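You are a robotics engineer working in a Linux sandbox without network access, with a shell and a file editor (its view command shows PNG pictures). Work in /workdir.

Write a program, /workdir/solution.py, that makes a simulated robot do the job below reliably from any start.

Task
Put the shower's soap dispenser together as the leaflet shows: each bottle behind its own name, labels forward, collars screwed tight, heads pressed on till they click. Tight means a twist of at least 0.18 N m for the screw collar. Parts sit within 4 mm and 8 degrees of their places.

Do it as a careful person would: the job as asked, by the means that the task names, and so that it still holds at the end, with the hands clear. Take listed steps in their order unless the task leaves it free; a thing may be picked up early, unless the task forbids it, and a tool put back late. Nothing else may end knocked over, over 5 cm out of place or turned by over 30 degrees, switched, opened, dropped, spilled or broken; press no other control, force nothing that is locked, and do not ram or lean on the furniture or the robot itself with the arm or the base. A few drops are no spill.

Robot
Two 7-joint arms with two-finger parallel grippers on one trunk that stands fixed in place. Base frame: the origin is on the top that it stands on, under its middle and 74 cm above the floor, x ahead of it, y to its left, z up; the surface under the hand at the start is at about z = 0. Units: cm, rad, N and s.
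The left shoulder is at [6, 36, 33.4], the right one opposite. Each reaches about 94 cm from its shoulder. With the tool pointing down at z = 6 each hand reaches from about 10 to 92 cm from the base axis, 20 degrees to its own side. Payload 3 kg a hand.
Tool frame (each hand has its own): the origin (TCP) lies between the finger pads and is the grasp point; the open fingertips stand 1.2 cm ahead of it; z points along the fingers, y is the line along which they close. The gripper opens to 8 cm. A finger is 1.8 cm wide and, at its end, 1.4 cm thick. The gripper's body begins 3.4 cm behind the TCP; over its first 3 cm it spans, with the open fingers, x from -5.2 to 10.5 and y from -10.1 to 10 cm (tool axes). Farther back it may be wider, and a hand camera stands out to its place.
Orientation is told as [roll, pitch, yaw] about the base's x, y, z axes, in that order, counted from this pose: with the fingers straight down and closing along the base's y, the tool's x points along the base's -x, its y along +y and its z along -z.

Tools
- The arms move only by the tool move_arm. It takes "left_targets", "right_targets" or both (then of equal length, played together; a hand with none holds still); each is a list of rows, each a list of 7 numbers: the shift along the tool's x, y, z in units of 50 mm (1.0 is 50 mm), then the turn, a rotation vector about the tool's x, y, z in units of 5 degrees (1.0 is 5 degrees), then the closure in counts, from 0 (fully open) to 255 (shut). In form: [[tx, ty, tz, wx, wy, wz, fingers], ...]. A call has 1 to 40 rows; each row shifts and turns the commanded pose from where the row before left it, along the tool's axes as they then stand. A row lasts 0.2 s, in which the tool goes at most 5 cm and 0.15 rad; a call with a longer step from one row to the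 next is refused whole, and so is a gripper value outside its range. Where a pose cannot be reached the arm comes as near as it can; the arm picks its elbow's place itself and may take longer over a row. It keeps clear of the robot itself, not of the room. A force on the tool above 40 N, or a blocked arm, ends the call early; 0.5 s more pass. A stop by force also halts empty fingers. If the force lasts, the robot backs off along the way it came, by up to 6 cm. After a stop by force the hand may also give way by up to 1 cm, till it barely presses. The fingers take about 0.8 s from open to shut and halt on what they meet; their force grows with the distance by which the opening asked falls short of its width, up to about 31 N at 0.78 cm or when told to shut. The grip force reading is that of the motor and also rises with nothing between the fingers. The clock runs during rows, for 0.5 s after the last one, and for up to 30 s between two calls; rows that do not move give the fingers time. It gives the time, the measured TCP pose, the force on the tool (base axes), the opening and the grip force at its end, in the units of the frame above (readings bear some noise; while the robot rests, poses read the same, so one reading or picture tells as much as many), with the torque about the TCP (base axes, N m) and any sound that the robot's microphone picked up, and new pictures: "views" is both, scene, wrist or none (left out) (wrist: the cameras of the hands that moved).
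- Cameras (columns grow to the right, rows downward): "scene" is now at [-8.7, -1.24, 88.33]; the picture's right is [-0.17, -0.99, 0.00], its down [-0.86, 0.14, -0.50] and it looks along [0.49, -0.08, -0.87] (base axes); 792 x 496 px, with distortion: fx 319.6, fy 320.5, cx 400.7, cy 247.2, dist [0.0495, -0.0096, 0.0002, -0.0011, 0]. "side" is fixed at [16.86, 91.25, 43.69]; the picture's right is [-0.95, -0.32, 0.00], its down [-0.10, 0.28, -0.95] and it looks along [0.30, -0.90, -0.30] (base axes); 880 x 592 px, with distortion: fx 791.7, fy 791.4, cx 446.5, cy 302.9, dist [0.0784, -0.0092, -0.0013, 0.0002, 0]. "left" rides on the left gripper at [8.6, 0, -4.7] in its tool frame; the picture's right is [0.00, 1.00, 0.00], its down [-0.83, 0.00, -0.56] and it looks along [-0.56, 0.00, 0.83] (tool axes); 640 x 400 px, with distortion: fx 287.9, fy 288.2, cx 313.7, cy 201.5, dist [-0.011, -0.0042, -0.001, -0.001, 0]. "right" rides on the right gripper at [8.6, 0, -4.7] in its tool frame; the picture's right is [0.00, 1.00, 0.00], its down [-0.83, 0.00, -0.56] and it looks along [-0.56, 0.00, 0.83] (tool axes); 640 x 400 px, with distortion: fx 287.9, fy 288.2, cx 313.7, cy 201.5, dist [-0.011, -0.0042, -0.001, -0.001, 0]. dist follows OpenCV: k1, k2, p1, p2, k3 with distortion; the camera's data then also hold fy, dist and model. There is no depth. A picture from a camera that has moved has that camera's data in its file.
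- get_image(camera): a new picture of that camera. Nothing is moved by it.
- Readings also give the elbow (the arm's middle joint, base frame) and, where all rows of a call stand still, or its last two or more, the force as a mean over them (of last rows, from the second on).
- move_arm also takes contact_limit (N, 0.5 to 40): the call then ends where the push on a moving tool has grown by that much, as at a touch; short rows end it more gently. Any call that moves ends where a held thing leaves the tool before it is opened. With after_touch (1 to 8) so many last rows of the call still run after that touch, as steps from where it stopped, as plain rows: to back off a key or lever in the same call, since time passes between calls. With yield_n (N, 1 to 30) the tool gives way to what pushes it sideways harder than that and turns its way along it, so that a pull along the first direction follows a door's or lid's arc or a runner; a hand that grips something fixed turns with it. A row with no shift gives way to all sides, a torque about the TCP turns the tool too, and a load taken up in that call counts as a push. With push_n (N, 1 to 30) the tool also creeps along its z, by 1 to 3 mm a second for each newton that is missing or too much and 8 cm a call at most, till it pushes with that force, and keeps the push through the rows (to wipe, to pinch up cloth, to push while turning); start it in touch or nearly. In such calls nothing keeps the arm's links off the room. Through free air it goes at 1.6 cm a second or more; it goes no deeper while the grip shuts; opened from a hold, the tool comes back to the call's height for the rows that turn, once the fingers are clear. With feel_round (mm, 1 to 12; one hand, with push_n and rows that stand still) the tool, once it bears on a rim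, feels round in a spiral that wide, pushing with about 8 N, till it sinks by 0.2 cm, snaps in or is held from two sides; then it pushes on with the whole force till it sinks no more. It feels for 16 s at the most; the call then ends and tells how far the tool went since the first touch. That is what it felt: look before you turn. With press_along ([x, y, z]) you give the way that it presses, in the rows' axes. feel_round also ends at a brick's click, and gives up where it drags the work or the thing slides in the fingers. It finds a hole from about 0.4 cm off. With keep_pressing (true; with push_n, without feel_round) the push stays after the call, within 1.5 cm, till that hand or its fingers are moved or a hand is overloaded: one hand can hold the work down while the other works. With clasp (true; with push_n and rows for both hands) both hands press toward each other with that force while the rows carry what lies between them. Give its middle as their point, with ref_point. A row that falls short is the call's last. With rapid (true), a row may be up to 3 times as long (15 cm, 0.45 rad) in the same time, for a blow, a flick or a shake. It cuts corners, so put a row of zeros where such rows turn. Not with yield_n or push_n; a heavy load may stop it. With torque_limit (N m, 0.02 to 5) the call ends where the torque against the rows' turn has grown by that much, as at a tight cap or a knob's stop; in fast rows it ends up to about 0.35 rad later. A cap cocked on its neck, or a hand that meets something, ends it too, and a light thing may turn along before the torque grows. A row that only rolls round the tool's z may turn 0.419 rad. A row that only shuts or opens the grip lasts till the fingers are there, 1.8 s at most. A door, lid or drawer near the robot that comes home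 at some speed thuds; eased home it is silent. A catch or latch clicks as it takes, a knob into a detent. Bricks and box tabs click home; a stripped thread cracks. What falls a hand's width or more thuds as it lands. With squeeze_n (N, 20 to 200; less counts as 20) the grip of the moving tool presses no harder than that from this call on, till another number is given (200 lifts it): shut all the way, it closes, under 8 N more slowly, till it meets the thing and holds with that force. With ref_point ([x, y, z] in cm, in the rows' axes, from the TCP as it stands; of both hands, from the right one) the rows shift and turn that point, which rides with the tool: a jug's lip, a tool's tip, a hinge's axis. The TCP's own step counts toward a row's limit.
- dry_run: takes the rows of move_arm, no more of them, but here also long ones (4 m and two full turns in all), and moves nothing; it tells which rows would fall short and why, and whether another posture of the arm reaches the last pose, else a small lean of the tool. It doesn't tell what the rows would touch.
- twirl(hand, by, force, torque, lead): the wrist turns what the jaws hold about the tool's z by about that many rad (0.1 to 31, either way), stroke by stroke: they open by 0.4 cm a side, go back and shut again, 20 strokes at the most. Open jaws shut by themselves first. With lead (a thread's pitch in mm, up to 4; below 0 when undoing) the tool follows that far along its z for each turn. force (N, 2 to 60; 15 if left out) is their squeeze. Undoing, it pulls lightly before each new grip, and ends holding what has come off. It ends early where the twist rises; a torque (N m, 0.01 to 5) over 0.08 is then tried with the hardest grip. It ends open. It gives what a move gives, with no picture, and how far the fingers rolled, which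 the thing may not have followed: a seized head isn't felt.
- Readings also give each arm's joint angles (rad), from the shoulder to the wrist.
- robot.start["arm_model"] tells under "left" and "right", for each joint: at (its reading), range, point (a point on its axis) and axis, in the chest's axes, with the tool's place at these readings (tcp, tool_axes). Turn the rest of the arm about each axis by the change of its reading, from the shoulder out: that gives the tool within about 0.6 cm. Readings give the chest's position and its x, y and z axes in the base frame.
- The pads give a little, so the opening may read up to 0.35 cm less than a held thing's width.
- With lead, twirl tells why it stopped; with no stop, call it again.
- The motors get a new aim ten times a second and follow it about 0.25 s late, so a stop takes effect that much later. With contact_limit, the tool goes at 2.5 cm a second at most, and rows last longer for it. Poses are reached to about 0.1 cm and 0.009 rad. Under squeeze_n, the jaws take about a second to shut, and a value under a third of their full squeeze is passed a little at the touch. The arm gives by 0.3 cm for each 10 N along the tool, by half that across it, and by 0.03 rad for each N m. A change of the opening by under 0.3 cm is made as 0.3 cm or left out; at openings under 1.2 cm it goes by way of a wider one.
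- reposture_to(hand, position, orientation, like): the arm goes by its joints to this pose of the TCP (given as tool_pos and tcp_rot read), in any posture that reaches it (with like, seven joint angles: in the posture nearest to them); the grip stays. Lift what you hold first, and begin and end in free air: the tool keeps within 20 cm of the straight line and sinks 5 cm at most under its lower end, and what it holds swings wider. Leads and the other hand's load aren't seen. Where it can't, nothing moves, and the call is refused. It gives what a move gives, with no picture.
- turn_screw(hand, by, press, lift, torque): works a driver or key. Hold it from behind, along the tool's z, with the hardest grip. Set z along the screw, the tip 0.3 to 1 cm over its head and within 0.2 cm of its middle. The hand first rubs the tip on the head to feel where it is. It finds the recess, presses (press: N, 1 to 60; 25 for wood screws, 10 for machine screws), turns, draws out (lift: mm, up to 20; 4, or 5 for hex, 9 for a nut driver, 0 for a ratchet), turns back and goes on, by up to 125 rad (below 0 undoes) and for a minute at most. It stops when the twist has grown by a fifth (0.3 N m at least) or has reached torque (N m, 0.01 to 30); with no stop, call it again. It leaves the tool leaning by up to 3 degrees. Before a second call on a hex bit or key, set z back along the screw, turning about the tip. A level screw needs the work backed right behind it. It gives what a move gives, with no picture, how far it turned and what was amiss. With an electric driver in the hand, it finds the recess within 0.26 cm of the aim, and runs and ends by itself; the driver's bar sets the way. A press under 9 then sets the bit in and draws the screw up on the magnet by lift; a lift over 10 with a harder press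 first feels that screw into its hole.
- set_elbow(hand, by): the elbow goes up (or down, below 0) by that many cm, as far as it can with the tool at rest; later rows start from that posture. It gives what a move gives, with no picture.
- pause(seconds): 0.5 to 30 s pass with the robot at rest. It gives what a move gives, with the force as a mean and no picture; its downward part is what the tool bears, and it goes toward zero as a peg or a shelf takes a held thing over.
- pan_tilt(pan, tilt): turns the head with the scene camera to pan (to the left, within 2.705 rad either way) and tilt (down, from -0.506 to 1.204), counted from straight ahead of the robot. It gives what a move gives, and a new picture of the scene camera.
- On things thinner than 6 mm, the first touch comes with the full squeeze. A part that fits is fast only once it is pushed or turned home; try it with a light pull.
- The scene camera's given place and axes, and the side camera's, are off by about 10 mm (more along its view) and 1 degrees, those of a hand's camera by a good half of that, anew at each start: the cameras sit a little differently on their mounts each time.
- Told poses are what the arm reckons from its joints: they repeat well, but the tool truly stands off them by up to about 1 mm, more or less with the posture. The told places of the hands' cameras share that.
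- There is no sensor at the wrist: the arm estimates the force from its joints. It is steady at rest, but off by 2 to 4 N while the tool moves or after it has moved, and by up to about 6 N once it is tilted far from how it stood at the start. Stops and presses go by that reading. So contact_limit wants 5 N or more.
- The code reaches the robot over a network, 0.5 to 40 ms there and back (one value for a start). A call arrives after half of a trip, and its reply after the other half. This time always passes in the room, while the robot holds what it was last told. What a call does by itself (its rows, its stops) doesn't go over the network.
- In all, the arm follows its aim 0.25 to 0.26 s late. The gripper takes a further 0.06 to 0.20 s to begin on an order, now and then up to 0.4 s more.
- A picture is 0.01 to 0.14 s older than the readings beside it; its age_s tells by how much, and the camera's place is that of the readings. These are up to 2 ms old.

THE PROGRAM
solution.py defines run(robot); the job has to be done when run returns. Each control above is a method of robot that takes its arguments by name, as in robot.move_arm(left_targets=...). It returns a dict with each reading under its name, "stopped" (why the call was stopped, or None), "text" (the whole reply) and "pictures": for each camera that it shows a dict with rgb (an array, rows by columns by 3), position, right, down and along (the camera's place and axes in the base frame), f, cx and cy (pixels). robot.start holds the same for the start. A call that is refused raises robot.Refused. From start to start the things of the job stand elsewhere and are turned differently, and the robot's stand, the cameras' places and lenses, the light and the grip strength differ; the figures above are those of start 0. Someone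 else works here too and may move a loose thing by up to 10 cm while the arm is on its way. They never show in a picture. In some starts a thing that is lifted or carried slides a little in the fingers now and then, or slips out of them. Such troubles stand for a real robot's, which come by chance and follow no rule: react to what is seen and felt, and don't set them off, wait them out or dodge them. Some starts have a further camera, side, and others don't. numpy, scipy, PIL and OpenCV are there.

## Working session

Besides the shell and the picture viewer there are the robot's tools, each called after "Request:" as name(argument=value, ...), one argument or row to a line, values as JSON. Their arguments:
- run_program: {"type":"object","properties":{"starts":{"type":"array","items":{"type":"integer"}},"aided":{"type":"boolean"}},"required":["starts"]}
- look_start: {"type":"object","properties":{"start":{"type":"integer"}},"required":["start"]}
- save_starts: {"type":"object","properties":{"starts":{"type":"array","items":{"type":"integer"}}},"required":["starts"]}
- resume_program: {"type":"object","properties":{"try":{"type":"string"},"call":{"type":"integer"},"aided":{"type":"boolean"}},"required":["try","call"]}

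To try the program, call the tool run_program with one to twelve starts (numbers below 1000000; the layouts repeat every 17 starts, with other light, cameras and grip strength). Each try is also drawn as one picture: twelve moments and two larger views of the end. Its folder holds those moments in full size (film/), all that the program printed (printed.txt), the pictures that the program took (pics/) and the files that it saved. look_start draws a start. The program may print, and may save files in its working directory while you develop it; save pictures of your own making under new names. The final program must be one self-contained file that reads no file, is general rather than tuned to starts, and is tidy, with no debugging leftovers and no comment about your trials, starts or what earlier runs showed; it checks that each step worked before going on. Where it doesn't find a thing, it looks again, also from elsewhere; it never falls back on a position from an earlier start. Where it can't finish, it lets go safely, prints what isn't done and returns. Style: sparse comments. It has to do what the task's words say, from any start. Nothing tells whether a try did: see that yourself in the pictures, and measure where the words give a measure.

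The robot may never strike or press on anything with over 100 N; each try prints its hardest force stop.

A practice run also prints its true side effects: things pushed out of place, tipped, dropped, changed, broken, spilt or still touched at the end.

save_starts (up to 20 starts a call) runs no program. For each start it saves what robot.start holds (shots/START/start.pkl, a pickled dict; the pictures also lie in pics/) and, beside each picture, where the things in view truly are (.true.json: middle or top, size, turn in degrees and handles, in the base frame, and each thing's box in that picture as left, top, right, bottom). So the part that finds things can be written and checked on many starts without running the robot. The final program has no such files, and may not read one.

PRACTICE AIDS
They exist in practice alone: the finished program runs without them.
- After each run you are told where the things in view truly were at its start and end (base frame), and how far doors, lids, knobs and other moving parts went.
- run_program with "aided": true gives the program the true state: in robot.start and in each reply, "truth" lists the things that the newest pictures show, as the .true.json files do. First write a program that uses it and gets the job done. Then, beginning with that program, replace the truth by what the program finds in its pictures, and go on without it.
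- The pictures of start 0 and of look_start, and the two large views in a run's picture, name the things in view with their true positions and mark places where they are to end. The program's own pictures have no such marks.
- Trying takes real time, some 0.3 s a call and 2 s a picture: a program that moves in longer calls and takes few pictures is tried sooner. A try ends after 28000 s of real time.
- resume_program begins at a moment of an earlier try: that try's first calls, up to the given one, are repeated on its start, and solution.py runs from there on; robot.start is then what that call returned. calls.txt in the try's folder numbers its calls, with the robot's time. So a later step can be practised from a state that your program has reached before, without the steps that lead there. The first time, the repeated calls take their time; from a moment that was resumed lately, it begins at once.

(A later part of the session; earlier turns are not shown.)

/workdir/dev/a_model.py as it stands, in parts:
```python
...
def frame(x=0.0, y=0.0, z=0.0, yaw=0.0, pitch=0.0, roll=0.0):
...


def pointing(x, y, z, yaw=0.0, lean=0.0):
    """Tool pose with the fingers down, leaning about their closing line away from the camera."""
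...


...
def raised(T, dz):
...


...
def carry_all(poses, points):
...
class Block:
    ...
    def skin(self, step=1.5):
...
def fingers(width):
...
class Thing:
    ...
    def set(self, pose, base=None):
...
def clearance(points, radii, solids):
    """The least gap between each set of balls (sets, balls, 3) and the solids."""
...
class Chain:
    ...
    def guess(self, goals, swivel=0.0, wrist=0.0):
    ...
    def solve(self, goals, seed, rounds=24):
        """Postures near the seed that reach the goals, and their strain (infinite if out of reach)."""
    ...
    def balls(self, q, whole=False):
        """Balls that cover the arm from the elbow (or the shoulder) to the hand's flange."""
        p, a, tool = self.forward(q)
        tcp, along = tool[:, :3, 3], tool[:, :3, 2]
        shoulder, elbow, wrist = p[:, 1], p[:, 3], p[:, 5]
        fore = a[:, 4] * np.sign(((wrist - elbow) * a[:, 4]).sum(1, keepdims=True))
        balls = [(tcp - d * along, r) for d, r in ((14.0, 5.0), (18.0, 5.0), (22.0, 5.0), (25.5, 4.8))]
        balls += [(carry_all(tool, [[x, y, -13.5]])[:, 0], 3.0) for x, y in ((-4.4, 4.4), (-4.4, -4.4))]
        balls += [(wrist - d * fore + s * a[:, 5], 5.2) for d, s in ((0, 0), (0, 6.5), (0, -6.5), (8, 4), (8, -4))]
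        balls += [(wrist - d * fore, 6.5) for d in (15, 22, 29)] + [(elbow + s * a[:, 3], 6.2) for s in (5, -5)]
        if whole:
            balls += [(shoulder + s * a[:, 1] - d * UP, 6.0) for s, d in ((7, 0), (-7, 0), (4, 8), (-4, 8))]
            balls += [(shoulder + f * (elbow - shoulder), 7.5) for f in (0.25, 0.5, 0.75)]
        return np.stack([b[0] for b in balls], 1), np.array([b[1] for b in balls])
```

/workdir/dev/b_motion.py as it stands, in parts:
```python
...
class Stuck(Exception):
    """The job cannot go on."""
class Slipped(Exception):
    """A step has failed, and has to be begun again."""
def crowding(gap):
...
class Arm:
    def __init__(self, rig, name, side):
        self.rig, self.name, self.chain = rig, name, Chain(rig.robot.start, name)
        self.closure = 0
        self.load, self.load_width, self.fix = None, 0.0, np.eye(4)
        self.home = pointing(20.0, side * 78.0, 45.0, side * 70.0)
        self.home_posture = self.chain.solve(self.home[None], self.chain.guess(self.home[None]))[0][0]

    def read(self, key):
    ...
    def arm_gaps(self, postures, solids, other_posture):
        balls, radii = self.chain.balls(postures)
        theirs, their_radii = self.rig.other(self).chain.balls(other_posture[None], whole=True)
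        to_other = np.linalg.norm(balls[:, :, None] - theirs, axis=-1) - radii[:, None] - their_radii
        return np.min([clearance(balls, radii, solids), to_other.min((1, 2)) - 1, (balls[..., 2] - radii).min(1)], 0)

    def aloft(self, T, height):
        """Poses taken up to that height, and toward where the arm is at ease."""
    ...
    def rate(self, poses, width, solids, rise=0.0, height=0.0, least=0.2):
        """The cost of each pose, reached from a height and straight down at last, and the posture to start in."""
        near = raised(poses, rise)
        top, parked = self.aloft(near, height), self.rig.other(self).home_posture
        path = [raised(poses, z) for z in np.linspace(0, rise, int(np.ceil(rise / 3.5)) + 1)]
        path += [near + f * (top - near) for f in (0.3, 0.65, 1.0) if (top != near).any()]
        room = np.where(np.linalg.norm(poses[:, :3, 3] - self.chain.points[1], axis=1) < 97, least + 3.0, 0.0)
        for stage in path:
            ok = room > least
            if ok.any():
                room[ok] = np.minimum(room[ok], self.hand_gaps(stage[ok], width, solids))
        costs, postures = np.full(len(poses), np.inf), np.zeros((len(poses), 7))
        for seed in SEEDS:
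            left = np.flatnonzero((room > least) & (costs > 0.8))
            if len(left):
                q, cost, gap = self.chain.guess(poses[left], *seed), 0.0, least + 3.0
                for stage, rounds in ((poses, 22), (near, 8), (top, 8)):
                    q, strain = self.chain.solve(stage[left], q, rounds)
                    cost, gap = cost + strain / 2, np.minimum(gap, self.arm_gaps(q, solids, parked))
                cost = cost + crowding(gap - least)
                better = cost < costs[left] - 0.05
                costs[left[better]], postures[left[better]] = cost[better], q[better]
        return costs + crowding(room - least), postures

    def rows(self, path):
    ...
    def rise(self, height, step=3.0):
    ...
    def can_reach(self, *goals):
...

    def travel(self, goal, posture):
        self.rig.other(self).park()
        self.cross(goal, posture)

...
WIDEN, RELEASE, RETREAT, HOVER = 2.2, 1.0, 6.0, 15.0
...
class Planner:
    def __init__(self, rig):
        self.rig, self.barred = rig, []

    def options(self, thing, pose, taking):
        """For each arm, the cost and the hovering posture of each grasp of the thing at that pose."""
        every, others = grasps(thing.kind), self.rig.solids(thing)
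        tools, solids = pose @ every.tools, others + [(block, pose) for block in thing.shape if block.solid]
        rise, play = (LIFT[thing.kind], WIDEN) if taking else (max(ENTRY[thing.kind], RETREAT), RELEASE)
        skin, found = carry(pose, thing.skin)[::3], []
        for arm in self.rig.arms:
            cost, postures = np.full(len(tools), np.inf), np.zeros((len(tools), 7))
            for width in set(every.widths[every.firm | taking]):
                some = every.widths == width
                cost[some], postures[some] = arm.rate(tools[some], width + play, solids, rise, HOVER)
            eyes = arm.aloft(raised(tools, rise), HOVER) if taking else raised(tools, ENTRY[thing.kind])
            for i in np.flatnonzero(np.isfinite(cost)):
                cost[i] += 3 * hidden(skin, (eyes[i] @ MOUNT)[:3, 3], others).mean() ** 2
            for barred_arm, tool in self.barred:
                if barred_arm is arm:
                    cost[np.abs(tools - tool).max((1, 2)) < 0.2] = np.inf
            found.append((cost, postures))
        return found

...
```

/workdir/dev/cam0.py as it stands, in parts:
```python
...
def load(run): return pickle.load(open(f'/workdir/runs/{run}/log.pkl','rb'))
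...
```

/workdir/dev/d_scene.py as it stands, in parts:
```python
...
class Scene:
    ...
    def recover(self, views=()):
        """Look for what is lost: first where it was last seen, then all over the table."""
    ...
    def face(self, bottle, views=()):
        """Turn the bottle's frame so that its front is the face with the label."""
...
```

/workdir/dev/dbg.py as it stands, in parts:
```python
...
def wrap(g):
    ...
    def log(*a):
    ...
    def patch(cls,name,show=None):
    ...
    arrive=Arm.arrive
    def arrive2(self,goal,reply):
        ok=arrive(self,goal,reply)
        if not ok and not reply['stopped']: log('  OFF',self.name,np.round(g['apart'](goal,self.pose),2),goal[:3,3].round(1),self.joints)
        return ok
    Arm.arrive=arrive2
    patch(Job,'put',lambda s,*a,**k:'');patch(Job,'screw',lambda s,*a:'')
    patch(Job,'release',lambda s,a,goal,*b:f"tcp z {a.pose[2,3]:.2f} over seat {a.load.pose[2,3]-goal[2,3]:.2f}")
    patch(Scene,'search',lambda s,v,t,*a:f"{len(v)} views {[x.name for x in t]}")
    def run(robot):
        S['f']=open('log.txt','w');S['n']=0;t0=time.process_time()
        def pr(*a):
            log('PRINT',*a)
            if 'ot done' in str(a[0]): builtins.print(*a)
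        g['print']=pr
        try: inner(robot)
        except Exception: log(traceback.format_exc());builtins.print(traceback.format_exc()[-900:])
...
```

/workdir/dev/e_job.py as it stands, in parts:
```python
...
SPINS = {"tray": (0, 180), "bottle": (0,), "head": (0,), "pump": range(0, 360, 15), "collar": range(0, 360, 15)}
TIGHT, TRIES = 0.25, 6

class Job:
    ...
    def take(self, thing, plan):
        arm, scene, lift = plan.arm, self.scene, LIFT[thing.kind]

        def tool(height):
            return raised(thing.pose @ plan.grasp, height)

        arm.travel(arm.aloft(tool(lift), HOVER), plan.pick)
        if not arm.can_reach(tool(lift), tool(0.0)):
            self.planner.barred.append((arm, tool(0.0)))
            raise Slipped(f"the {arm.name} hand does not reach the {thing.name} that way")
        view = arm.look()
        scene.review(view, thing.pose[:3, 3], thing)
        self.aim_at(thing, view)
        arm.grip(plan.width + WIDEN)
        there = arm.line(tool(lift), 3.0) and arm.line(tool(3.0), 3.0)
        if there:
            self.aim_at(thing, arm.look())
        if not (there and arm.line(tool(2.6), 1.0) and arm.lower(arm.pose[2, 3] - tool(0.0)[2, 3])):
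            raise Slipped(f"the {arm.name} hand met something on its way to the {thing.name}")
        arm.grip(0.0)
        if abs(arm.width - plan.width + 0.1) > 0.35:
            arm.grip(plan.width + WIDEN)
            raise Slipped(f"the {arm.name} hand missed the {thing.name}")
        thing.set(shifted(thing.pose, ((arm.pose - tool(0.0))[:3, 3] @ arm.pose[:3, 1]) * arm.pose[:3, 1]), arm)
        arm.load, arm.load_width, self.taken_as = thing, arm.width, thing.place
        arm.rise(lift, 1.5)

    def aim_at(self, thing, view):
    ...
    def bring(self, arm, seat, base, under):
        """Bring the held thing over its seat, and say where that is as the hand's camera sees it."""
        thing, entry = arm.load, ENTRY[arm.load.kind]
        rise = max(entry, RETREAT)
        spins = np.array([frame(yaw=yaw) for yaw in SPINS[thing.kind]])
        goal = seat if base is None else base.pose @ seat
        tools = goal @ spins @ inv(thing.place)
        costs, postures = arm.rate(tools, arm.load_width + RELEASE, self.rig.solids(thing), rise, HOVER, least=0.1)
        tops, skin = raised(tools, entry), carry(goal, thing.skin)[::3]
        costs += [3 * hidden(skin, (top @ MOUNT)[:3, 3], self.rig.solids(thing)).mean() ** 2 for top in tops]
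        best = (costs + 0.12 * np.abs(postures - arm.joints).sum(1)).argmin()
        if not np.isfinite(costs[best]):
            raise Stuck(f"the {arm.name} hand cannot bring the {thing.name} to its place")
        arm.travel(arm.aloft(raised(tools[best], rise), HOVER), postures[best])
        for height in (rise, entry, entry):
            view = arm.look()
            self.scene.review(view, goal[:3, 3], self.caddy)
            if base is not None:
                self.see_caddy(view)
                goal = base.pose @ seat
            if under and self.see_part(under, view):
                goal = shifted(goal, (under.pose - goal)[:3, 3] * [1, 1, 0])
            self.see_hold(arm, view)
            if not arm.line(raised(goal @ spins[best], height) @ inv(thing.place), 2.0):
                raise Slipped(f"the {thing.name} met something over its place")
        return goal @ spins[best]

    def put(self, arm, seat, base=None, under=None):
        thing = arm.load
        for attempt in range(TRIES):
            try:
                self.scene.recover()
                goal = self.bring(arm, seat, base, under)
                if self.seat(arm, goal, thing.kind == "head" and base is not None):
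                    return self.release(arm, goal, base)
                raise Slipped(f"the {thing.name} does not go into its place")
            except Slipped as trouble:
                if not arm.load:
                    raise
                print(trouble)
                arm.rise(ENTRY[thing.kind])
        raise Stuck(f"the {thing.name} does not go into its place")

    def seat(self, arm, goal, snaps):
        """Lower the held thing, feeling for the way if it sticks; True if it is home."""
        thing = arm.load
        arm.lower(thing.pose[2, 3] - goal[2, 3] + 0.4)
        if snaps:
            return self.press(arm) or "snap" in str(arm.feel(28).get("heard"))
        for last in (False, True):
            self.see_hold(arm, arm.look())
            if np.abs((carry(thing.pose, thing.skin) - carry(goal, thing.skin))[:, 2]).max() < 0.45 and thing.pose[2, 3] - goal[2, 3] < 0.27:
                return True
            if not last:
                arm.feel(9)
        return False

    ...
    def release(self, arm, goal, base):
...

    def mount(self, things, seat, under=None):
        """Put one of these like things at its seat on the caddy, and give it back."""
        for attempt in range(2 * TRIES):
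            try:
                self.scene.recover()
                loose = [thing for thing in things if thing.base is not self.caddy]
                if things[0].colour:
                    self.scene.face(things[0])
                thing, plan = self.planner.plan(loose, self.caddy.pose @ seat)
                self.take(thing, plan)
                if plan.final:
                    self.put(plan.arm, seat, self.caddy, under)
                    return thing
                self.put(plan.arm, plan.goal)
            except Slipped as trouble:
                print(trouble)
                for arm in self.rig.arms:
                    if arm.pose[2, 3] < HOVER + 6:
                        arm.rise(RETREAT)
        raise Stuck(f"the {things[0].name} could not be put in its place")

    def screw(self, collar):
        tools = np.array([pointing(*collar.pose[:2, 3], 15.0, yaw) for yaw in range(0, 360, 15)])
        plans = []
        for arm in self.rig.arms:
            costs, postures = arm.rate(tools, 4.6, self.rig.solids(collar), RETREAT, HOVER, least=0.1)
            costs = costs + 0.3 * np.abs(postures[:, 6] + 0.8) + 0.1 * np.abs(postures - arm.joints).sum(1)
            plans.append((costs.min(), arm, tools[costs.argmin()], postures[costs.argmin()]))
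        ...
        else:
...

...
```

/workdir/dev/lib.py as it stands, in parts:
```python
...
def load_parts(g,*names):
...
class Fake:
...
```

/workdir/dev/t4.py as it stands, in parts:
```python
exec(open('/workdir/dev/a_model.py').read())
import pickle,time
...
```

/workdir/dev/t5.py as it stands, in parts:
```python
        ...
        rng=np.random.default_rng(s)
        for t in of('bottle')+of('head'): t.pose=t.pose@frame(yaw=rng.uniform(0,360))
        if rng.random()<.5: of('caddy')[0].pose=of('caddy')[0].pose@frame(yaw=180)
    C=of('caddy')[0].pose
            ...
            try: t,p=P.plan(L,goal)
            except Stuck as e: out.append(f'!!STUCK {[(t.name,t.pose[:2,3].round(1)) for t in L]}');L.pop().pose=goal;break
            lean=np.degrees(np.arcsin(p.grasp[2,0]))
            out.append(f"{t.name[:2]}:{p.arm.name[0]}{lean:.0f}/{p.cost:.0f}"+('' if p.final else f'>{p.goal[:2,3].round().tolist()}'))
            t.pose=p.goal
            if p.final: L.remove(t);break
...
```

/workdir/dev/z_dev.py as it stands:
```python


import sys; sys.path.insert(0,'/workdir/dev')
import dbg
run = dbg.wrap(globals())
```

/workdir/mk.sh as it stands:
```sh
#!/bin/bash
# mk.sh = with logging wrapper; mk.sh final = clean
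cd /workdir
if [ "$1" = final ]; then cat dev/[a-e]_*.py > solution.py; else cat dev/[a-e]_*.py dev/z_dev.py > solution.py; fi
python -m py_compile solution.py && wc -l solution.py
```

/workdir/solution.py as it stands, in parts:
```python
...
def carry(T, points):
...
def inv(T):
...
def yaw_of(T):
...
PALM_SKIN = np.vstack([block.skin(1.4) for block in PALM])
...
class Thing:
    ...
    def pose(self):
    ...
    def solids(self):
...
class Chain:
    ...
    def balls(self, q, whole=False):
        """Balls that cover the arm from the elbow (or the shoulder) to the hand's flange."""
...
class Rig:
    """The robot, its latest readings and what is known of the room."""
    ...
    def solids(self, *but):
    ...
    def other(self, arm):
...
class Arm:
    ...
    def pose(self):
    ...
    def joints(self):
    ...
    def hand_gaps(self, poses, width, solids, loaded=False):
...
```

```bash
cd /workdir && cp /tmp/keep.py solution.py; cat > dev/t18.py <<'EOF'
from lib import *
load_parts(globals(),'a_model','b_motion')
import re,collections
D=[]
for s in (1,3):
    model,out=pickle.load(open(f'/workdir/runs/014_start{s}/probe.pkl','rb'))
    st=pickle.load(open(f'/workdir/shots/{s}/start.pkl','rb'))
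    rig=Rig(Fake(st))
    for name,r,why,b in out:
        rig.reading=r;arm=rig.arms[name=='right'];o=rig.other(arm)
        w=re.findall(r'row \d+: ([^;]*);',' '.join(why))
        D.append((rig,arm,r,w[0] if w else None))
print(collections.Counter(d[3] for d in D))
def segdist(a0,a1,b0,b1):
    t=np.linspace(0,1,41)[:,None];A=a0+t*(a1-a0);B=b0+t*(b1-b0)
    return np.linalg.norm(A[:,None]-B,axis=-1).min()
if __name__=='__main__':
  print(D[0][1].chain.points.round(1))
  rows=[]
  for rig,arm,r,w in D:
    if w!='the arm would meet the other arm':continue
    rig.reading=r;o=rig.other(arm)
    theirs,tr=o.chain.balls(o.joints[None],whole=True);balls,radii=arm.chain.balls(arm.joints[None])
    g=(np.linalg.norm(balls[0][:,None]-theirs[0],axis=-1)-radii[:,None]-tr)
    hand=carry(arm.pose,PALM_SKIN);h=np.linalg.norm(hand[:,None]-theirs[0],axis=-1)-tr
    fx=arm.hand_gaps(arm.pose[None],8,rig.solids())[0]
    P=arm.pose;sh=o.chain.points[1];loc=carry(inv(P),sh)
    print(arm.name[0],P[:3,3].round(0),'yaw',round(yaw_of(P)),'arm',g.min().round(1),np.unravel_index(g.argmin(),g.shape),'hand',h.min().round(1),h.min(0).argmin(),'fix',round(fx,1),'sh in tool',loc.round(0),'dxy',np.linalg.norm((P[:3,3]-sh)[:2]).round(1))
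EOF
cd dev && python t18.py | sed 's/np.int64//g' | head -90
```

```text
Counter({'the arm would meet the other arm': 156, 'joint 1, 7 at its end (1 is at the shoulder)': 5, 'joint 1 at its end (1 is at the shoulder)': 1})
[[ 6.  36.  33.4]
 [ 6.  36.  33.4]
 [11.6 35.  64.5]
 [19.4 32.9 63. ]
 [55.7 22.8 51.9]
 [55.7 22.8 51.9]
 [64.1 20.4 41.2]]
l [ 25. -22.  32.] yaw 52 arm 0.9 ((3), (22)) hand 3.1 16 fix 8.5 sh in tool [-19.  -6. -13.] dxy 24.1
l [ 25. -21.  22.] yaw -73 arm 6.7 ((0), (16)) hand 1.6 16 fix 7.3 sh in tool [  9.  22. -11.] dxy 24.0
l [ 25. -19.  27.] yaw 63 arm 0.1 ((5), (16)) hand 4.4 16 fix 10.3 sh in tool [-18.  -9. -18.] dxy 26.0
l [ 11. -18.  38.] yaw -83 arm 7.9 ((0), (21)) hand 1.6 21 fix 6.2 sh in tool [15.  7.  9.] dxy 18.3
l [ 28. -33.  26.] yaw -120 arm 5.7 ((8), (21)) hand 1.3 16 fix 7.3 sh in tool [15. 17. -4.] dxy 21.8
l [ 27. -30.  24.] yaw -158 arm 10.6 ((0), (16)) hand 1.1 16 fix 7.6 sh in tool [23.  2.  2.] dxy 21.5
l [ 29. -30.  33.] yaw -130 arm 0.2 ((8), (21)) hand 2.9 16 fix 7.6 sh in tool [18. 14. -5.] dxy 23.7
l [ 20. -18.  36.] yaw 175 arm 3.8 ((3), (14)) hand 2.4 16 fix 5.9 sh in tool [ 12. -19.  -0.] dxy 22.5
l [ 21. -24.  31.] yaw 42 arm 7.7 ((5), (21)) hand 2.8 16 fix 8.5 sh in tool [-19.  -1.   3.] dxy 18.9
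l [ 25. -21.  32.] yaw 154 arm 10.1 ((3), (14)) hand 1.8 16 fix 8.1 sh in tool [ 11. -22.  -2.] dxy 24.5
l [ 27. -36.  27.] yaw -133 arm 5.4 ((8), (21)) hand 1.1 16 fix 7.4 sh in tool [16. 15. -2.] dxy 21.1
l [ 21. -23.  28.] yaw 81 arm 2.7 ((5), (16)) hand 2.3 16 fix 6.8 sh in tool [-16. -13.  -5.] dxy 20.2
l [ 22. -17.  27.] yaw -135 arm 9.7 ((0), (16)) hand 2.4 16 fix 7.8 sh in tool [25. -2. -6.] dxy 24.8
l [ 23. -25.  26.] yaw -91 arm 6.3 ((0), (16)) hand 1.4 16 fix 5.4 sh in tool [13. 17. -4.] dxy 20.5
l [ 14. -18.  24.] yaw -29 arm 7.0 ((0), (16)) hand 1.1 16 fix 3.2 sh in tool [ 4. 20. -8.] dxy 19.7
l [ 28. -24.  33.] yaw -43 arm 8.6 ((8), (22)) hand 2.2 16 fix 8.1 sh in tool [-8. 24. -0.] dxy 24.9
l [ 26. -25.  38.] yaw -53 arm 3.2 ((8), (14)) hand 3.7 16 fix 6.5 sh in tool [-2. 22.  5.] dxy 22.4
l [ 13. -16.  36.] yaw -25 arm 7.3 ((4), (21)) hand 2.4 21 fix 4.8 sh in tool [ 2. 21.  3.] dxy 21.2
l [ 12. -15.  32.] yaw 2 arm 5.2 ((4), (21)) hand 2.6 16 fix 5.2 sh in tool [-7. 21. -2.] dxy 22.0
l [ 20. -26.  42.] yaw 40 arm 0.9 ((2), (14)) hand 3.8 21 fix 8.4 sh in tool [-17.  -2.   8.] dxy 17.0
l [ 25. -27.  38.] yaw 117 arm 3.3 ((8), (14)) hand 3.2 21 fix 5.5 sh in tool [  1. -21.   5.] dxy 21.1
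l [ 23. -20.  25.] yaw -139 arm 10.6 ((0), (16)) hand 2.1 16 fix 8.0 sh in tool [25. -1. -2.] dxy 23.7
l [ 23. -31.  38.] yaw 155 arm 3.2 ((8), (14)) hand 2.6 20 fix 4.8 sh in tool [ 14. -12.   5.] dxy 18.0
l [ 26. -30.  28.] yaw -8 arm 2.6 ((4), (16)) hand 2.2 16 fix 8.8 sh in tool [-19.   9.  -5.] dxy 20.8
l [ 26. -21.  31.] yaw 136 arm 9.9 ((5), (16)) hand 2.6 16 fix 8.7 sh in tool [  4. -25.  -2.] dxy 25.3
l [ 12. -16.  30.] yaw -37 arm 6.1 ((4), (20)) hand 1.5 20 fix 3.4 sh in tool [ 6. 20. -6.] dxy 21.0
l [ 23. -21.  34.] yaw -150 arm 7.8 ((3), (14)) hand 1.6 16 fix 6.2 sh in tool [23. -5.  1.] dxy 23.2
l [ 17. -18.  32.] yaw -64 arm 4.8 ((3), (14)) hand 1.4 20 fix 3.6 sh in tool [10. 18. -4.] dxy 20.9
l [ 12. -16.  33.] yaw -41 arm 4.9 ((3), (14)) hand 1.7 21 fix 4.0 sh in tool [ 8. 19. -2.] dxy 21.2
l [ 25. -29.  34.] yaw -33 arm 4.3 ((8), (14)) hand 1.6 16 fix 5.3 sh in tool [-11.  16.   4.] dxy 19.9
l [ 21. -24.  36.] yaw -86 arm 10.9 ((0), (21)) hand 4.0 20 fix 5.8 sh in tool [ 8. 16.  8.] dxy 19.4
l [ 13. -14.  28.] yaw -102 arm 9.3 ((3), (22)) hand 2.6 16 fix 6.0 sh in tool [23.  3. -5.] dxy 23.1
l [ 30. -35.  32.] yaw -71 arm 5.6 ((8), (21)) hand 1.4 16 fix 7.2 sh in tool [-6. 23. -3.] dxy 24.4
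l [ 24. -22.  34.] yaw 111 arm 7.6 ((5), (21)) hand 2.0 16 fix 6.4 sh in tool [ -6. -22.   2.] dxy 22.8
l [ 13. -13.  41.] yaw 94 arm 0.9 ((3), (14)) hand 7.3 21 fix 8.2 sh in tool [-23.  -8.   2.] dxy 23.6
l [ 24. -30.  33.] yaw -28 arm 4.5 ((8), (14)) hand 1.3 16 fix 5.3 sh in tool [-12.  14.   3.] dxy 19.0
l [ 21. -28.  22.] yaw 0 arm -0.6 ((4), (16)) hand 1.0 16 fix 6.3 sh in tool [-18.   8.  -8.] dxy 17.2
l [ 10. -22.  24.] yaw -136 arm 5.5 ((0), (16)) hand 0.7 16 fix 1.0 sh in tool [15. -7. -2.] dxy 14.3
l [ 25. -22.  22.] yaw -61 arm 7.0 ((0), (16)) hand 1.2 16 fix 6.8 sh in tool [  6.  23. -10.] dxy 23.3
r [26. 19. 37.] yaw -21 arm 0.5 ((3), (15)) hand 7.5 17 fix 11.2 sh in tool [-23.  -8. -10.] dxy 26.5
r [25. 24. 33.] yaw -163 arm 7.2 ((7), (22)) hand 1.2 17 fix 7.2 sh in tool [15. 17. -1.] dxy 22.2
r [12. 16. 38.] yaw 37 arm 4.9 ((3), (15)) hand 2.1 21 fix 5.3 sh in tool [  7. -20.   5.] dxy 21.4
r [26. 23. 34.] yaw 138 arm 8.6 ((7), (22)) hand 1.7 17 fix 7.0 sh in tool [24. -4.  0.] dxy 24.1
r [21. 29. 21.] yaw -39 arm 0.2 ((4), (17)) hand 1.1 17 fix 5.7 sh in tool [-19.   3.  -8.] dxy 16.4
r [13. 16. 36.] yaw -166 arm 6.6 ((3), (15)) hand 2.5 17 fix 4.7 sh in tool [ 1. 21.  3.] dxy 21.1
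r [19. 22. 35.] yaw -41 arm 3.3 ((3), (15)) hand 3.0 17 fix 7.3 sh in tool [-19.  -2.   1.] dxy 18.9
r [14. 17. 42.] yaw 57 arm 1.6 ((3), (15)) hand 1.1 22 fix 7.3 sh in tool [ 13. -18.   5.] dxy 21.2
r [32. 32. 25.] yaw 27 arm -0.5 ((5), (17)) hand 2.9 17 fix 8.2 sh in tool [-14. -15. -18.] dxy 26.3
r [13. 18. 36.] yaw -119 arm 1.0 ((4), (21)) hand 1.8 21 fix 4.2 sh in tool [-12.  14.   3.] dxy 18.9
r [30. 30. 22.] yaw -105 arm 4.8 ((7), (17)) hand 1.5 17 fix 8.1 sh in tool [  1.  25. -11.] dxy 24.9
r [13. 14. 34.] yaw -126 arm 3.6 ((4), (20)) hand 2.1 20 fix 4.6 sh in tool [-12.  18.  -6.] dxy 22.9
r [13. 15. 35.] yaw -151 arm 6.0 ((3), (15)) hand 2.5 21 fix 5.0 sh in tool [-4. 21.  0.] dxy 21.8
r [21. 22. 41.] yaw 68 arm 2.8 ((7), (15)) hand 1.1 21 fix 5.4 sh in tool [  9. -19.   5.] dxy 20.1
r [29. 29. 23.] yaw 92 arm 6.6 ((0), (17)) hand 0.8 17 fix 7.5 sh in tool [  8. -23. -11.] dxy 24.2
r [12. 22. 37.] yaw 62 arm 6.7 ((0), (21)) hand 0.9 20 fix 3.8 sh in tool [  7. -12.   8.] dxy 15.6
r [24. 27. 21.] yaw -37 arm -0.1 ((4), (17)) hand 2.1 17 fix 8.0 sh in tool [-19.   4. -12.] dxy 19.7
r [23. 32. 38.] yaw 25 arm 1.9 ((5), (21)) hand 4.2 20 fix 5.5 sh in tool [-14. -11.   5.] dxy 17.6
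r [27. 27. 36.] yaw -124 arm 3.4 ((7), (15)) hand 2.8 17 fix 6.0 sh in tool [ 3. 22.  4.] dxy 22.4
r [23. 17. 29.] yaw 133 arm 10.9 ((0), (17)) hand 2.7 17 fix 8.4 sh in tool [25.  1. -4.] dxy 25.4
r [26. 35. 27.] yaw -45 arm 3.1 ((4), (17)) hand 0.9 17 fix 6.9 sh in tool [-16.  13.  -3.] dxy 19.7
r [18. 24. 38.] yaw 96 arm 5.7 ((3), (15)) hand 2.5 20 fix 5.3 sh in tool [ 11. -11.   7.] dxy 16.7
r [23. 22. 30.] yaw -62 arm 2.3 ((4), (17)) hand 2.8 17 fix 8.4 sh in tool [-19.   9.  -9.] dxy 22.3
r [13. 13. 34.] yaw -88 arm -0.5 ((3), (22)) hand 7.1 17 fix 8.6 sh in tool [-21.   7. -12.] dxy 24.6
r [12. 15. 32.] yaw -174 arm 7.4 ((3), (15)) hand 2.4 17 fix 5.2 sh in tool [ 4. 22. -2.] dxy 21.9
r [ 9. 22. 32.] yaw -124 arm -0.5 ((4), (21)) hand 0.7 20 fix 1.7 sh in tool [-10.  11.   1.] dxy 14.6
r [23. 29. 23.] yaw 102 arm 4.9 ((0), (17)) hand 1.2 19 fix 4.0 sh in tool [ 14. -15.  -4.] dxy 17.9
r [21. 22. 36.] yaw 69 arm 5.1 ((3), (15)) hand 2.5 17 fix 4.4 sh in tool [  8. -20.   3.] dxy 21.0
r [20. 23. 38.] yaw 87 arm 2.8 ((3), (15)) hand 1.7 21 fix 4.4 sh in tool [ 12. -15.   4.] dxy 18.9
r [13. 14. 28.] yaw -155 arm 5.8 ((4), (17)) hand 2.3 17 fix 6.6 sh in tool [ 0. 23. -6.] dxy 23.5
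r [27. 22. 29.] yaw 15 arm 4.2 ((5), (17)) hand 2.0 17 fix 7.8 sh in tool [-14. -19.  -9.] dxy 25.1
r [20. 22. 28.] yaw 77 arm 7.1 ((0), (17)) hand 1.7 17 fix 4.5 sh in tool [ 12. -16.  -3.] dxy 19.5
r [29. 27. 32.] yaw 177 arm 7.9 ((7), (21)) hand 1.7 17 fix 7.9 sh in tool [23.  8. -1.] dxy 24.7
r [10. 20. 23.] yaw -140 arm -0.9 ((4), (17)) hand 0.4 19 fix 0.3 sh in tool [ -7.  15. -10.] dxy 16.8
r [22. 23. 25.] yaw 123 arm 10.9 ((0), (17)) hand 1.0 17 fix 7.2 sh in tool [22. -7.  3.] dxy 21.2
r [12. 15. 35.] yaw -172 arm 6.2 ((4), (21)) hand 2.4 21 fix 5.4 sh in tool [ 4. 22.  1.] dxy 22.1
r [12. 19. 41.] yaw -15 arm 0.0 ((5), (22)) hand 0.7 21 fix 5.5 sh in tool [-10. -15.   7.] dxy 17.9
r [20. 18. 30.] yaw 164 arm 4.0 ((3), (22)) hand 1.7 17 fix 6.5 sh in tool [17. 13. -8.] dxy 22.5
l [ 22. -22.  33.] yaw -140 arm 10.8 ((8), (22)) hand 1.7 16 fix 5.5 sh in tool [21. -1.  5.] dxy 21.1
l [ 13. -18.  31.] yaw 35 arm 5.3 ((4), (21)) hand 1.5 16 fix 7.5 sh in tool [-16.  10.   2.] dxy 18.8
l [ 29. -30.  36.] yaw -15 arm 0.7 ((3), (14)) hand 4.4 16 fix 7.8 sh in tool [-19.  12.  -8.] dxy 23.5
l [ 11. -19.  22.] yaw -66 arm 4.2 ((0), (16)) hand 0.1 16 fix 3.9 sh in tool [ 14.  11. -12.] dxy 18.1
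l [ 13. -22.  22.] yaw 132 arm -0.7 ((5), (16)) hand -1.1 18 fix -0.7 sh in tool [ -8. -15. -10.] dxy 15.5
```

View /workdir/runs/013_start3/film.png

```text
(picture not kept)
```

```bash
cd /workdir/dev && python - <<'EOF'
from t18 import *
print(D[0][1].home_posture.round(2))
R=[]
for rig,arm,r,w in D:
    if w!='the arm would meet the other arm':continue
    rig.reading=r;o=rig.other(arm)
    theirs,tr=o.chain.balls(o.joints[None],whole=True);balls,radii=arm.chain.balls(arm.joints[None])
    g=(np.linalg.norm(balls[0][:,None]-theirs[0],axis=-1)-radii[:,None]-tr).min()
    hand=carry(arm.pose,np.vstack([PALM_SKIN]+[b.skin() for b in fingers(8)]));h=(np.linalg.norm(hand[:,None]-theirs[0],axis=-1)-tr).min()
    R.append((g,h))
R=np.array(R)
for a,h in ((1,2),(1.5,2.5),(2,3),(2.5,3),(3,3),(3.5,3),(2.5,3.5),(3.5,4)): print(a,h,((R[:,0]>a)&(R[:,1]>h)).sum(),len(R))
print(R[(R[:,0]>2)&(R[:,1]>3)].round(1))
EOF
```

```text
Counter({'the arm would meet the other arm': 156, 'joint 1, 7 at its end (1 is at the shoulder)': 5, 'joint 1 at its end (1 is at the shoulder)': 1})
[-1.25 -0.37 -0.    2.16  0.    1.36 -0.03]
1 2 61 156
1.5 2.5 26 156
2 3 7 156
2.5 3 6 156
3 3 5 156
3.5 3 1 156
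2.5 3.5 2 156
3.5 4 0 156
[[ 3.2  3.7]
 [ 3.3  3.2]
 [ 3.3  3. ]
 [ 3.2  3.2]
 [ 2.6  3.6]
 [ 2.1  3.7]
 [10.7  3. ]]
```

```bash
cd /workdir/dev && python - <<'EOF'
import re
s=open('a_model.py').read()
s=s.replace('''        """Balls that cover the arm from the elbow (or the shoulder) to the hand's flange."""''','''        """Balls that cover the arm from the elbow to the hand's flange, or else the whole of it."""''')
s=s.replace('''            balls += [(shoulder + f * (elbow - shoulder), 7.5) for f in (0.25, 0.5, 0.75)]
''','''            balls += [(shoulder + f * (elbow - shoulder), 7.5) for f in (0.25, 0.5, 0.75)]
            balls += [(carry_all(tool, [spot])[:, 0], 4.5) for spot in ((0, 7.3, -7), (0, -7.3, -7), (7.3, 0, -6), (0, 0, -3))]
''')
open('a_model.py','w').write(s)
EOF
python - <<'EOF'
import sys;sys.path.insert(0,'/workdir/dev')
from t18 import *
R=[]
for rig,arm,r,w in D:
    if w!='the arm would meet the other arm':continue
    rig.reading=r;o=rig.other(arm)
    theirs,tr=o.chain.balls(o.joints[None],whole=True);balls,radii=arm.chain.balls(arm.joints[None],True)
    g=(np.linalg.norm(balls[0][:,None]-theirs[0],axis=-1)-radii[:,None]-tr)
    R.append((g.min(),g.min(1).argmin()))
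R=np.array(R);print(np.percentile(R[:,0],[0,10,50,90,95,98,100]).round(1))
for k in set(R[:,1]): print(k,np.sort(R[R[:,1]==k,0]).round(1)[[0,-1]],(R[:,1]==k).sum())
arm=D[0][1]
for p in ((20,78,45),(20,88,45),(20,90,40)):
    h=pointing(*p,75);print(arm.chain.solve(h[None],arm.chain.guess(h[None]))[0].round(2))
EOF
```

```text
Counter({'the arm would meet the other arm': 156, 'joint 1, 7 at its end (1 is at the shoulder)': 5, 'joint 1 at its end (1 is at the shoulder)': 1})
[-2.1 -0.3  1.3  2.5  2.8  3.2  4.4]
2.0 [0.9 0.9] 1
3.0 [-1.2  1.4] 12
4.0 [-0.9  2.6] 14
5.0 [-0.7  2.1] 8
8.0 [0.2 3.2] 3
23.0 [-0.7  3.5] 46
24.0 [-0.8  3. ] 30
25.0 [-2.1  2.2] 36
26.0 [1.8 4.4] 6
[[-1.25 -0.37 -0.    2.16  0.    1.36  0.06]]
[[-1.31 -0.08 -0.    1.86  0.    1.36  0.  ]]
[[-1.32 -0.01  0.    1.9   0.    1.25 -0.01]]
```

```bash
cd /workdir/dev && python - <<'EOF'
s=open('b_motion.py').read()
s=s.replace('''        self.home = pointing(20.0, side * 78.0, 45.0, side * 70.0)''','''        self.home = pointing(20.0, side * 88.0, 45.0, side * 75.0)''')
s=s.replace('''        balls, radii = self.chain.balls(postures)
        theirs, their_radii = self.rig.other(self).chain.balls(other_posture[None], whole=True)
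        to_other = np.linalg.norm(balls[:, :, None] - theirs, axis=-1) - radii[:, None] - their_radii
        return np.min([clearance(balls, radii, solids), to_other.min((1, 2)) - 1, (balls[..., 2] - radii).min(1)], 0)
''','''        balls, radii = self.chain.balls(postures)
        own, own_radii = self.chain.balls(postures, whole=True)
        theirs, their_radii = self.rig.other(self).chain.balls(other_posture[None], whole=True)
        to_other = np.linalg.norm(own[:, :, None] - theirs, axis=-1) - own_radii[:, None] - their_radii
        return np.min([clearance(balls, radii, solids), to_other.min((1, 2)) - 3, (balls[..., 2] - radii).min(1)], 0)
''')
s=s.replace('''        self.closure = 0
''','''        self.closure, self.setbacks = 0, []
''')
s=s.replace('''        return costs + crowding(room - least), postures
''','''        for failed in self.setbacks:
            costs += 6 * np.exp(-((poses - failed)[:, :3] ** 2 * [2, 2, 2, 0.05]).sum((1, 2)))
        return costs + crowding(room - least), postures
''')
s=s.replace('''        self.rig, self.barred = rig, []
''','''        self.rig = rig
''')
s=s.replace('''            for barred_arm, tool in self.barred:
                if barred_arm is arm:
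                    cost[np.abs(tools - tool).max((1, 2)) < 0.2] = np.inf
''','')
s=s.replace('''    def travel(self, goal, posture):
''','''    def back_off(self):
        """Go straight up till the hand, and what it holds, is clear of the things."""
        poses = np.array([raised(self.pose, height) for height in range(16)])
        gaps = self.hand_gaps(poses, self.width, self.rig.solids(self.load), True)
        height = np.minimum(gaps, 1.0).argmax()
        if height:
            self.rise(height, 1.5)

    def travel(self, goal, posture):
''')
open('b_motion.py','w').write(s)

s=open('t5.py').read()
s=s.replace("t.pose=t.pose@frame(yaw=rng.uniform(0,360))","t.set(t.pose@frame(yaw=rng.uniform(0,360)))").replace("of('caddy')[0].pose=of('caddy')[0].pose@frame(yaw=180)","of('caddy')[0].set(of('caddy')[0].pose@frame(yaw=180))").replace("L.pop().pose=goal","L.pop().set(goal)").replace("t.pose=p.goal","t.set(p.goal)")
open('t5.py','w').write(s)
EOF
(python t5.py 0 1 2 3 4 5 6 7 8 > /tmp/a.txt &  python t5.py 9 10 11 12 13 14 15 16 > /tmp/b.txt; wait); cat /tmp/a.txt /tmp/b.txt
```

```text
S0 tr:l0/4 gr:r0/3 or:r0/3 bl:l0/3 pu:r0/3 pu:r0/3 pu:r0/3 co:l0/2 co:l0/2 co:r0/4 he:l15/4 he:r15/3 he:r30/7 28 s
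S1 tr:r0/6 gr:r-30/5 or:l15/4 bl:r0/3 pu:l0/3 pu:l0/3 pu:r0/3 co:l0/2 co:l0/2 co:l0/2 he:l0/3 he:l0/2 he:l0/3 28 s
S2 tr:l0/4 gr:r0/3 or:r0/3 bl:r15/3 pu:r0/3 pu:r0/3 pu:r0/3 co:l0/4 co:r0/3 co:r15/4 he:r0/6 he:r45/9 he:r45/13>[37.0, 3.0] he:l0/2 39 s
S3 tr:r0/5 gr:r0/3 or:r0/3 bl:r0/3 pu:r0/3 pu:l0/3 pu:l0/3 co:l0/2 co:l0/2 co:l0/2 he:l0/2 he:l0/4 he:l-15/4 28 s
S4 tr:l0/3 gr:l0/3 or:r0/3 bl:r0/2 pu:r0/3 pu:r0/3 pu:r0/3 co:l0/3 co:r0/4 co:r0/3 he:r30/5 he:r30/6 he:r45/8 30 s
S5 tr:l0/4 gr:r0/3 or:r0/2 bl:r15/3 pu:r0/3 pu:r0/3 pu:r-15/3 co:l0/2 co:l0/5 co:r15/7 he:l-15/5 he:r30/7 he:r45/15>[37.0, 3.0] he:l0/2 42 s
S6 tr:l0/4 gr:l0/3 or:r0/2 bl:r0/3 pu:r0/3 pu:r0/3 pu:r0/3 co:l0/2 co:r15/4 co:r-15/7 he:l-15/4 he:l-15/4 he:r30/5 29 s
S7 tr:r0/4 gr:l0/3 or:r-15/6 bl:l15/3 pu:r0/3 pu:r0/3 pu:r0/3 co:l0/3 co:l0/3 co:l15/3 he:l0/3 he:l0/2 he:r15/4 28 s
S8 tr:r0/4 gr:r0/2 or:r-15/4 bl:l0/3 pu:r0/3 pu:r0/3 pu:r0/3 co:l0/2 co:l0/2 co:l0/2 he:l0/2 he:l0/3 he:l30/5 29 s
S9 tr:r0/4 gr:l0/3 or:r-30/9>[31.0, 15.0] or:r0/3 bl:r0/3 pu:l0/3 pu:l0/3 pu:l0/3 co:l0/2 co:l0/3 co:l0/2 he:l0/2 he:l0/3 he:l-15/10>[25.0, 0.0] he:l0/2 38 s
S10 tr:l0/4 gr:r0/3 or:r0/3 bl:r0/3 pu:r0/3 pu:r0/3 pu:r0/3 co:l0/2 co:l0/2 co:l15/3 he:l-15/4 he:r30/6 he:r45/11 39 s
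S11 tr:l0/4 gr:r0/3 or:r0/3 bl:r0/3 pu:r0/3 pu:r0/3 pu:r0/3 co:l-15/3 co:l0/3 co:r-15/5 he:r45/9 he:r45/9 he:r45/14>[34.0, 0.0] he:r0/2 37 s
S12 tr:l0/6 gr:l0/2 or:l45/18>[37.0, -42.0] or:r15/4 bl:r15/4 pu:r0/3 pu:r0/3 pu:r0/3 co:r0/2 co:l0/2 co:r0/2 he:l0/2 he:l0/2 he:r0/8>[34.0, -12.0] he:r0/2 46 s
S13 tr:r0/4 gr:r0/5 or:r0/3 bl:l0/3 pu:r0/3 pu:r0/3 pu:r0/3 co:l15/3 co:l-15/3 co:l0/2 he:l0/3 he:r45/11 he:l45/11 43 s
S14 tr:l0/4 gr:l0/2 or:r0/3 bl:l0/3 pu:r0/3 pu:r0/3 pu:r0/3 co:l0/2 co:l0/2 co:l-15/3 he:l15/3 he:l15/3 he:r45/13>[22.0, -12.0] he:l0/2 38 s
S15 tr:r0/6 gr:l45/13>[58.0, -21.0] gr:r0/2 or:l30/12>[58.0, -21.0] or:r0/3 bl:r0/3 pu:r0/3 pu:r0/3 pu:r0/3 co:l0/2 co:l-15/4 co:l-15/6 he:r0/3 he:r-15/10 he:r45/19>[22.0, -15.0] he:r30/6 53 s
S16 tr:r0/5 gr:r0/3 or:r0/3 bl:r0/3 pu:r0/3 pu:r0/3 pu:r0/3 co:r0/3 co:l-15/3 co:r0/3 he:l0/4 he:l0/3 he:r45/11 33 s
```

```bash
cd /workdir/dev && python - <<'EOF'
s=open('e_job.py').read()
s=s.replace('''        arm.travel(arm.aloft(tool(lift), HOVER), plan.pick)
        if not arm.can_reach(tool(lift), tool(0.0)):
            self.planner.barred.append((arm, tool(0.0)))
            raise''','''        arm.setbacks.append(tool(0.0))
        arm.travel(arm.aloft(tool(lift), HOVER), plan.pick)
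        if not arm.can_reach(tool(lift), tool(0.0)):
            raise''')
s=s.replace('''        arm.rise(lift, 1.5)
''','''        arm.setbacks.pop()
        arm.rise(lift, 1.5)
''')
s=s.replace('''            raise Stuck(f"the {arm.name} hand cannot bring the {thing.name} to its place")
        arm.travel(''','''            raise Slipped(f"the {arm.name} hand cannot bring the {thing.name} to its place")
        arm.setbacks.append(tools[best])
        arm.travel(''')
a=s.index('    def put(');b=s.index('    def seat(')
s=s[:a]+'''    def put(self, arm, seat, base=None, under=None):
        """True if the held thing is at its seat and let go, False if it is still held."""
        thing = arm.load
        for attempt in range(TRIES):
            try:
                self.scene.recover()
                goal = self.bring(arm, seat, base, under)
                if not self.seat(arm, goal, thing.kind == "head" and base is not None):
                    raise Slipped(f"the {thing.name} does not go into its place")
                arm.setbacks.pop()
                self.release(arm, goal, base)
                return True
            except Slipped as trouble:
                if not arm.load:
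                    raise
                print(trouble)
                arm.back_off()
        return False

'''+s[b:]
a=s.index('    def mount(');b=s.index('    def screw(')
s=s[:a]+'''    def mount(self, things, seat, under=None):
        """Put one of these like things at its seat on the caddy, and give it back."""
        for attempt in range(3 * TRIES):
            try:
                self.scene.recover()
                loose = [thing for thing in things if thing.base is not self.caddy]
                if things[0].colour:
                    self.scene.face(things[0])
                thing, plan = self.planner.plan(loose, self.caddy.pose @ seat)
                origin = thing.place, thing.base
                self.take(thing, plan)
                if plan.final and self.put(plan.arm, seat, self.caddy, under):
                    return thing
                if not (not plan.final and self.put(plan.arm, plan.goal) or self.put(plan.arm, *origin)):
                    raise Stuck(f"the {thing.name} cannot be put down")
            except Slipped as trouble:
                print(trouble)
                for arm in self.rig.arms:
                    arm.back_off()
        raise Stuck(f"the {things[0].name} could not be put in its place")

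'''+s[b:]
s=s.replace("TIGHT, TRIES = 0.25, 6","TIGHT, TRIES = 0.25, 4")
open('e_job.py','w').write(s)
s=open('dbg.py').read()
s=s.replace('''    patch(Scene,'search',lambda s,v,t,*a:f"{len(v)} views {[x.name for x in t]}")''','''    patch(Scene,'search',lambda s,v,t,*a:f"{len(v)} views {[x.name for x in t]}"+(str([(u['name'],u['centre'],u['yaw'],u['tilt']) for u in S.get('truth',[]) if any(x.kind in u['name'] and (x.colour or '') in u['name'] for x in t)]) if len(t)<3 else ''))
    patch(Rig,'lose',lambda s,t:f"{t.name} {t.pose[:3,3].round(1)}")''')
open('dbg.py','w').write(s)
EOF
cat > /workdir/sum.sh <<'EOF'
#!/bin/bash
# sum.sh NNN : unusual lines of each log
for d in /workdir/runs/$1_*; do echo "== $(basename $d) $(tail -1 $d/log.txt) feel:$(grep -c 'first touch' $d/log.txt) released:$(grep -c '> release' $d/log.txt)"; grep -E "PRINT|REFUSED|OFF|> lose|Error|force on the tool (was|rose|exce)" $d/log.txt | cut -c1-${2:-150} | head -${3:-8}; done
EOF
chmod +x /workdir/sum.sh; cd /workdir; ./mk.sh
```

```text
1332 solution.py
```

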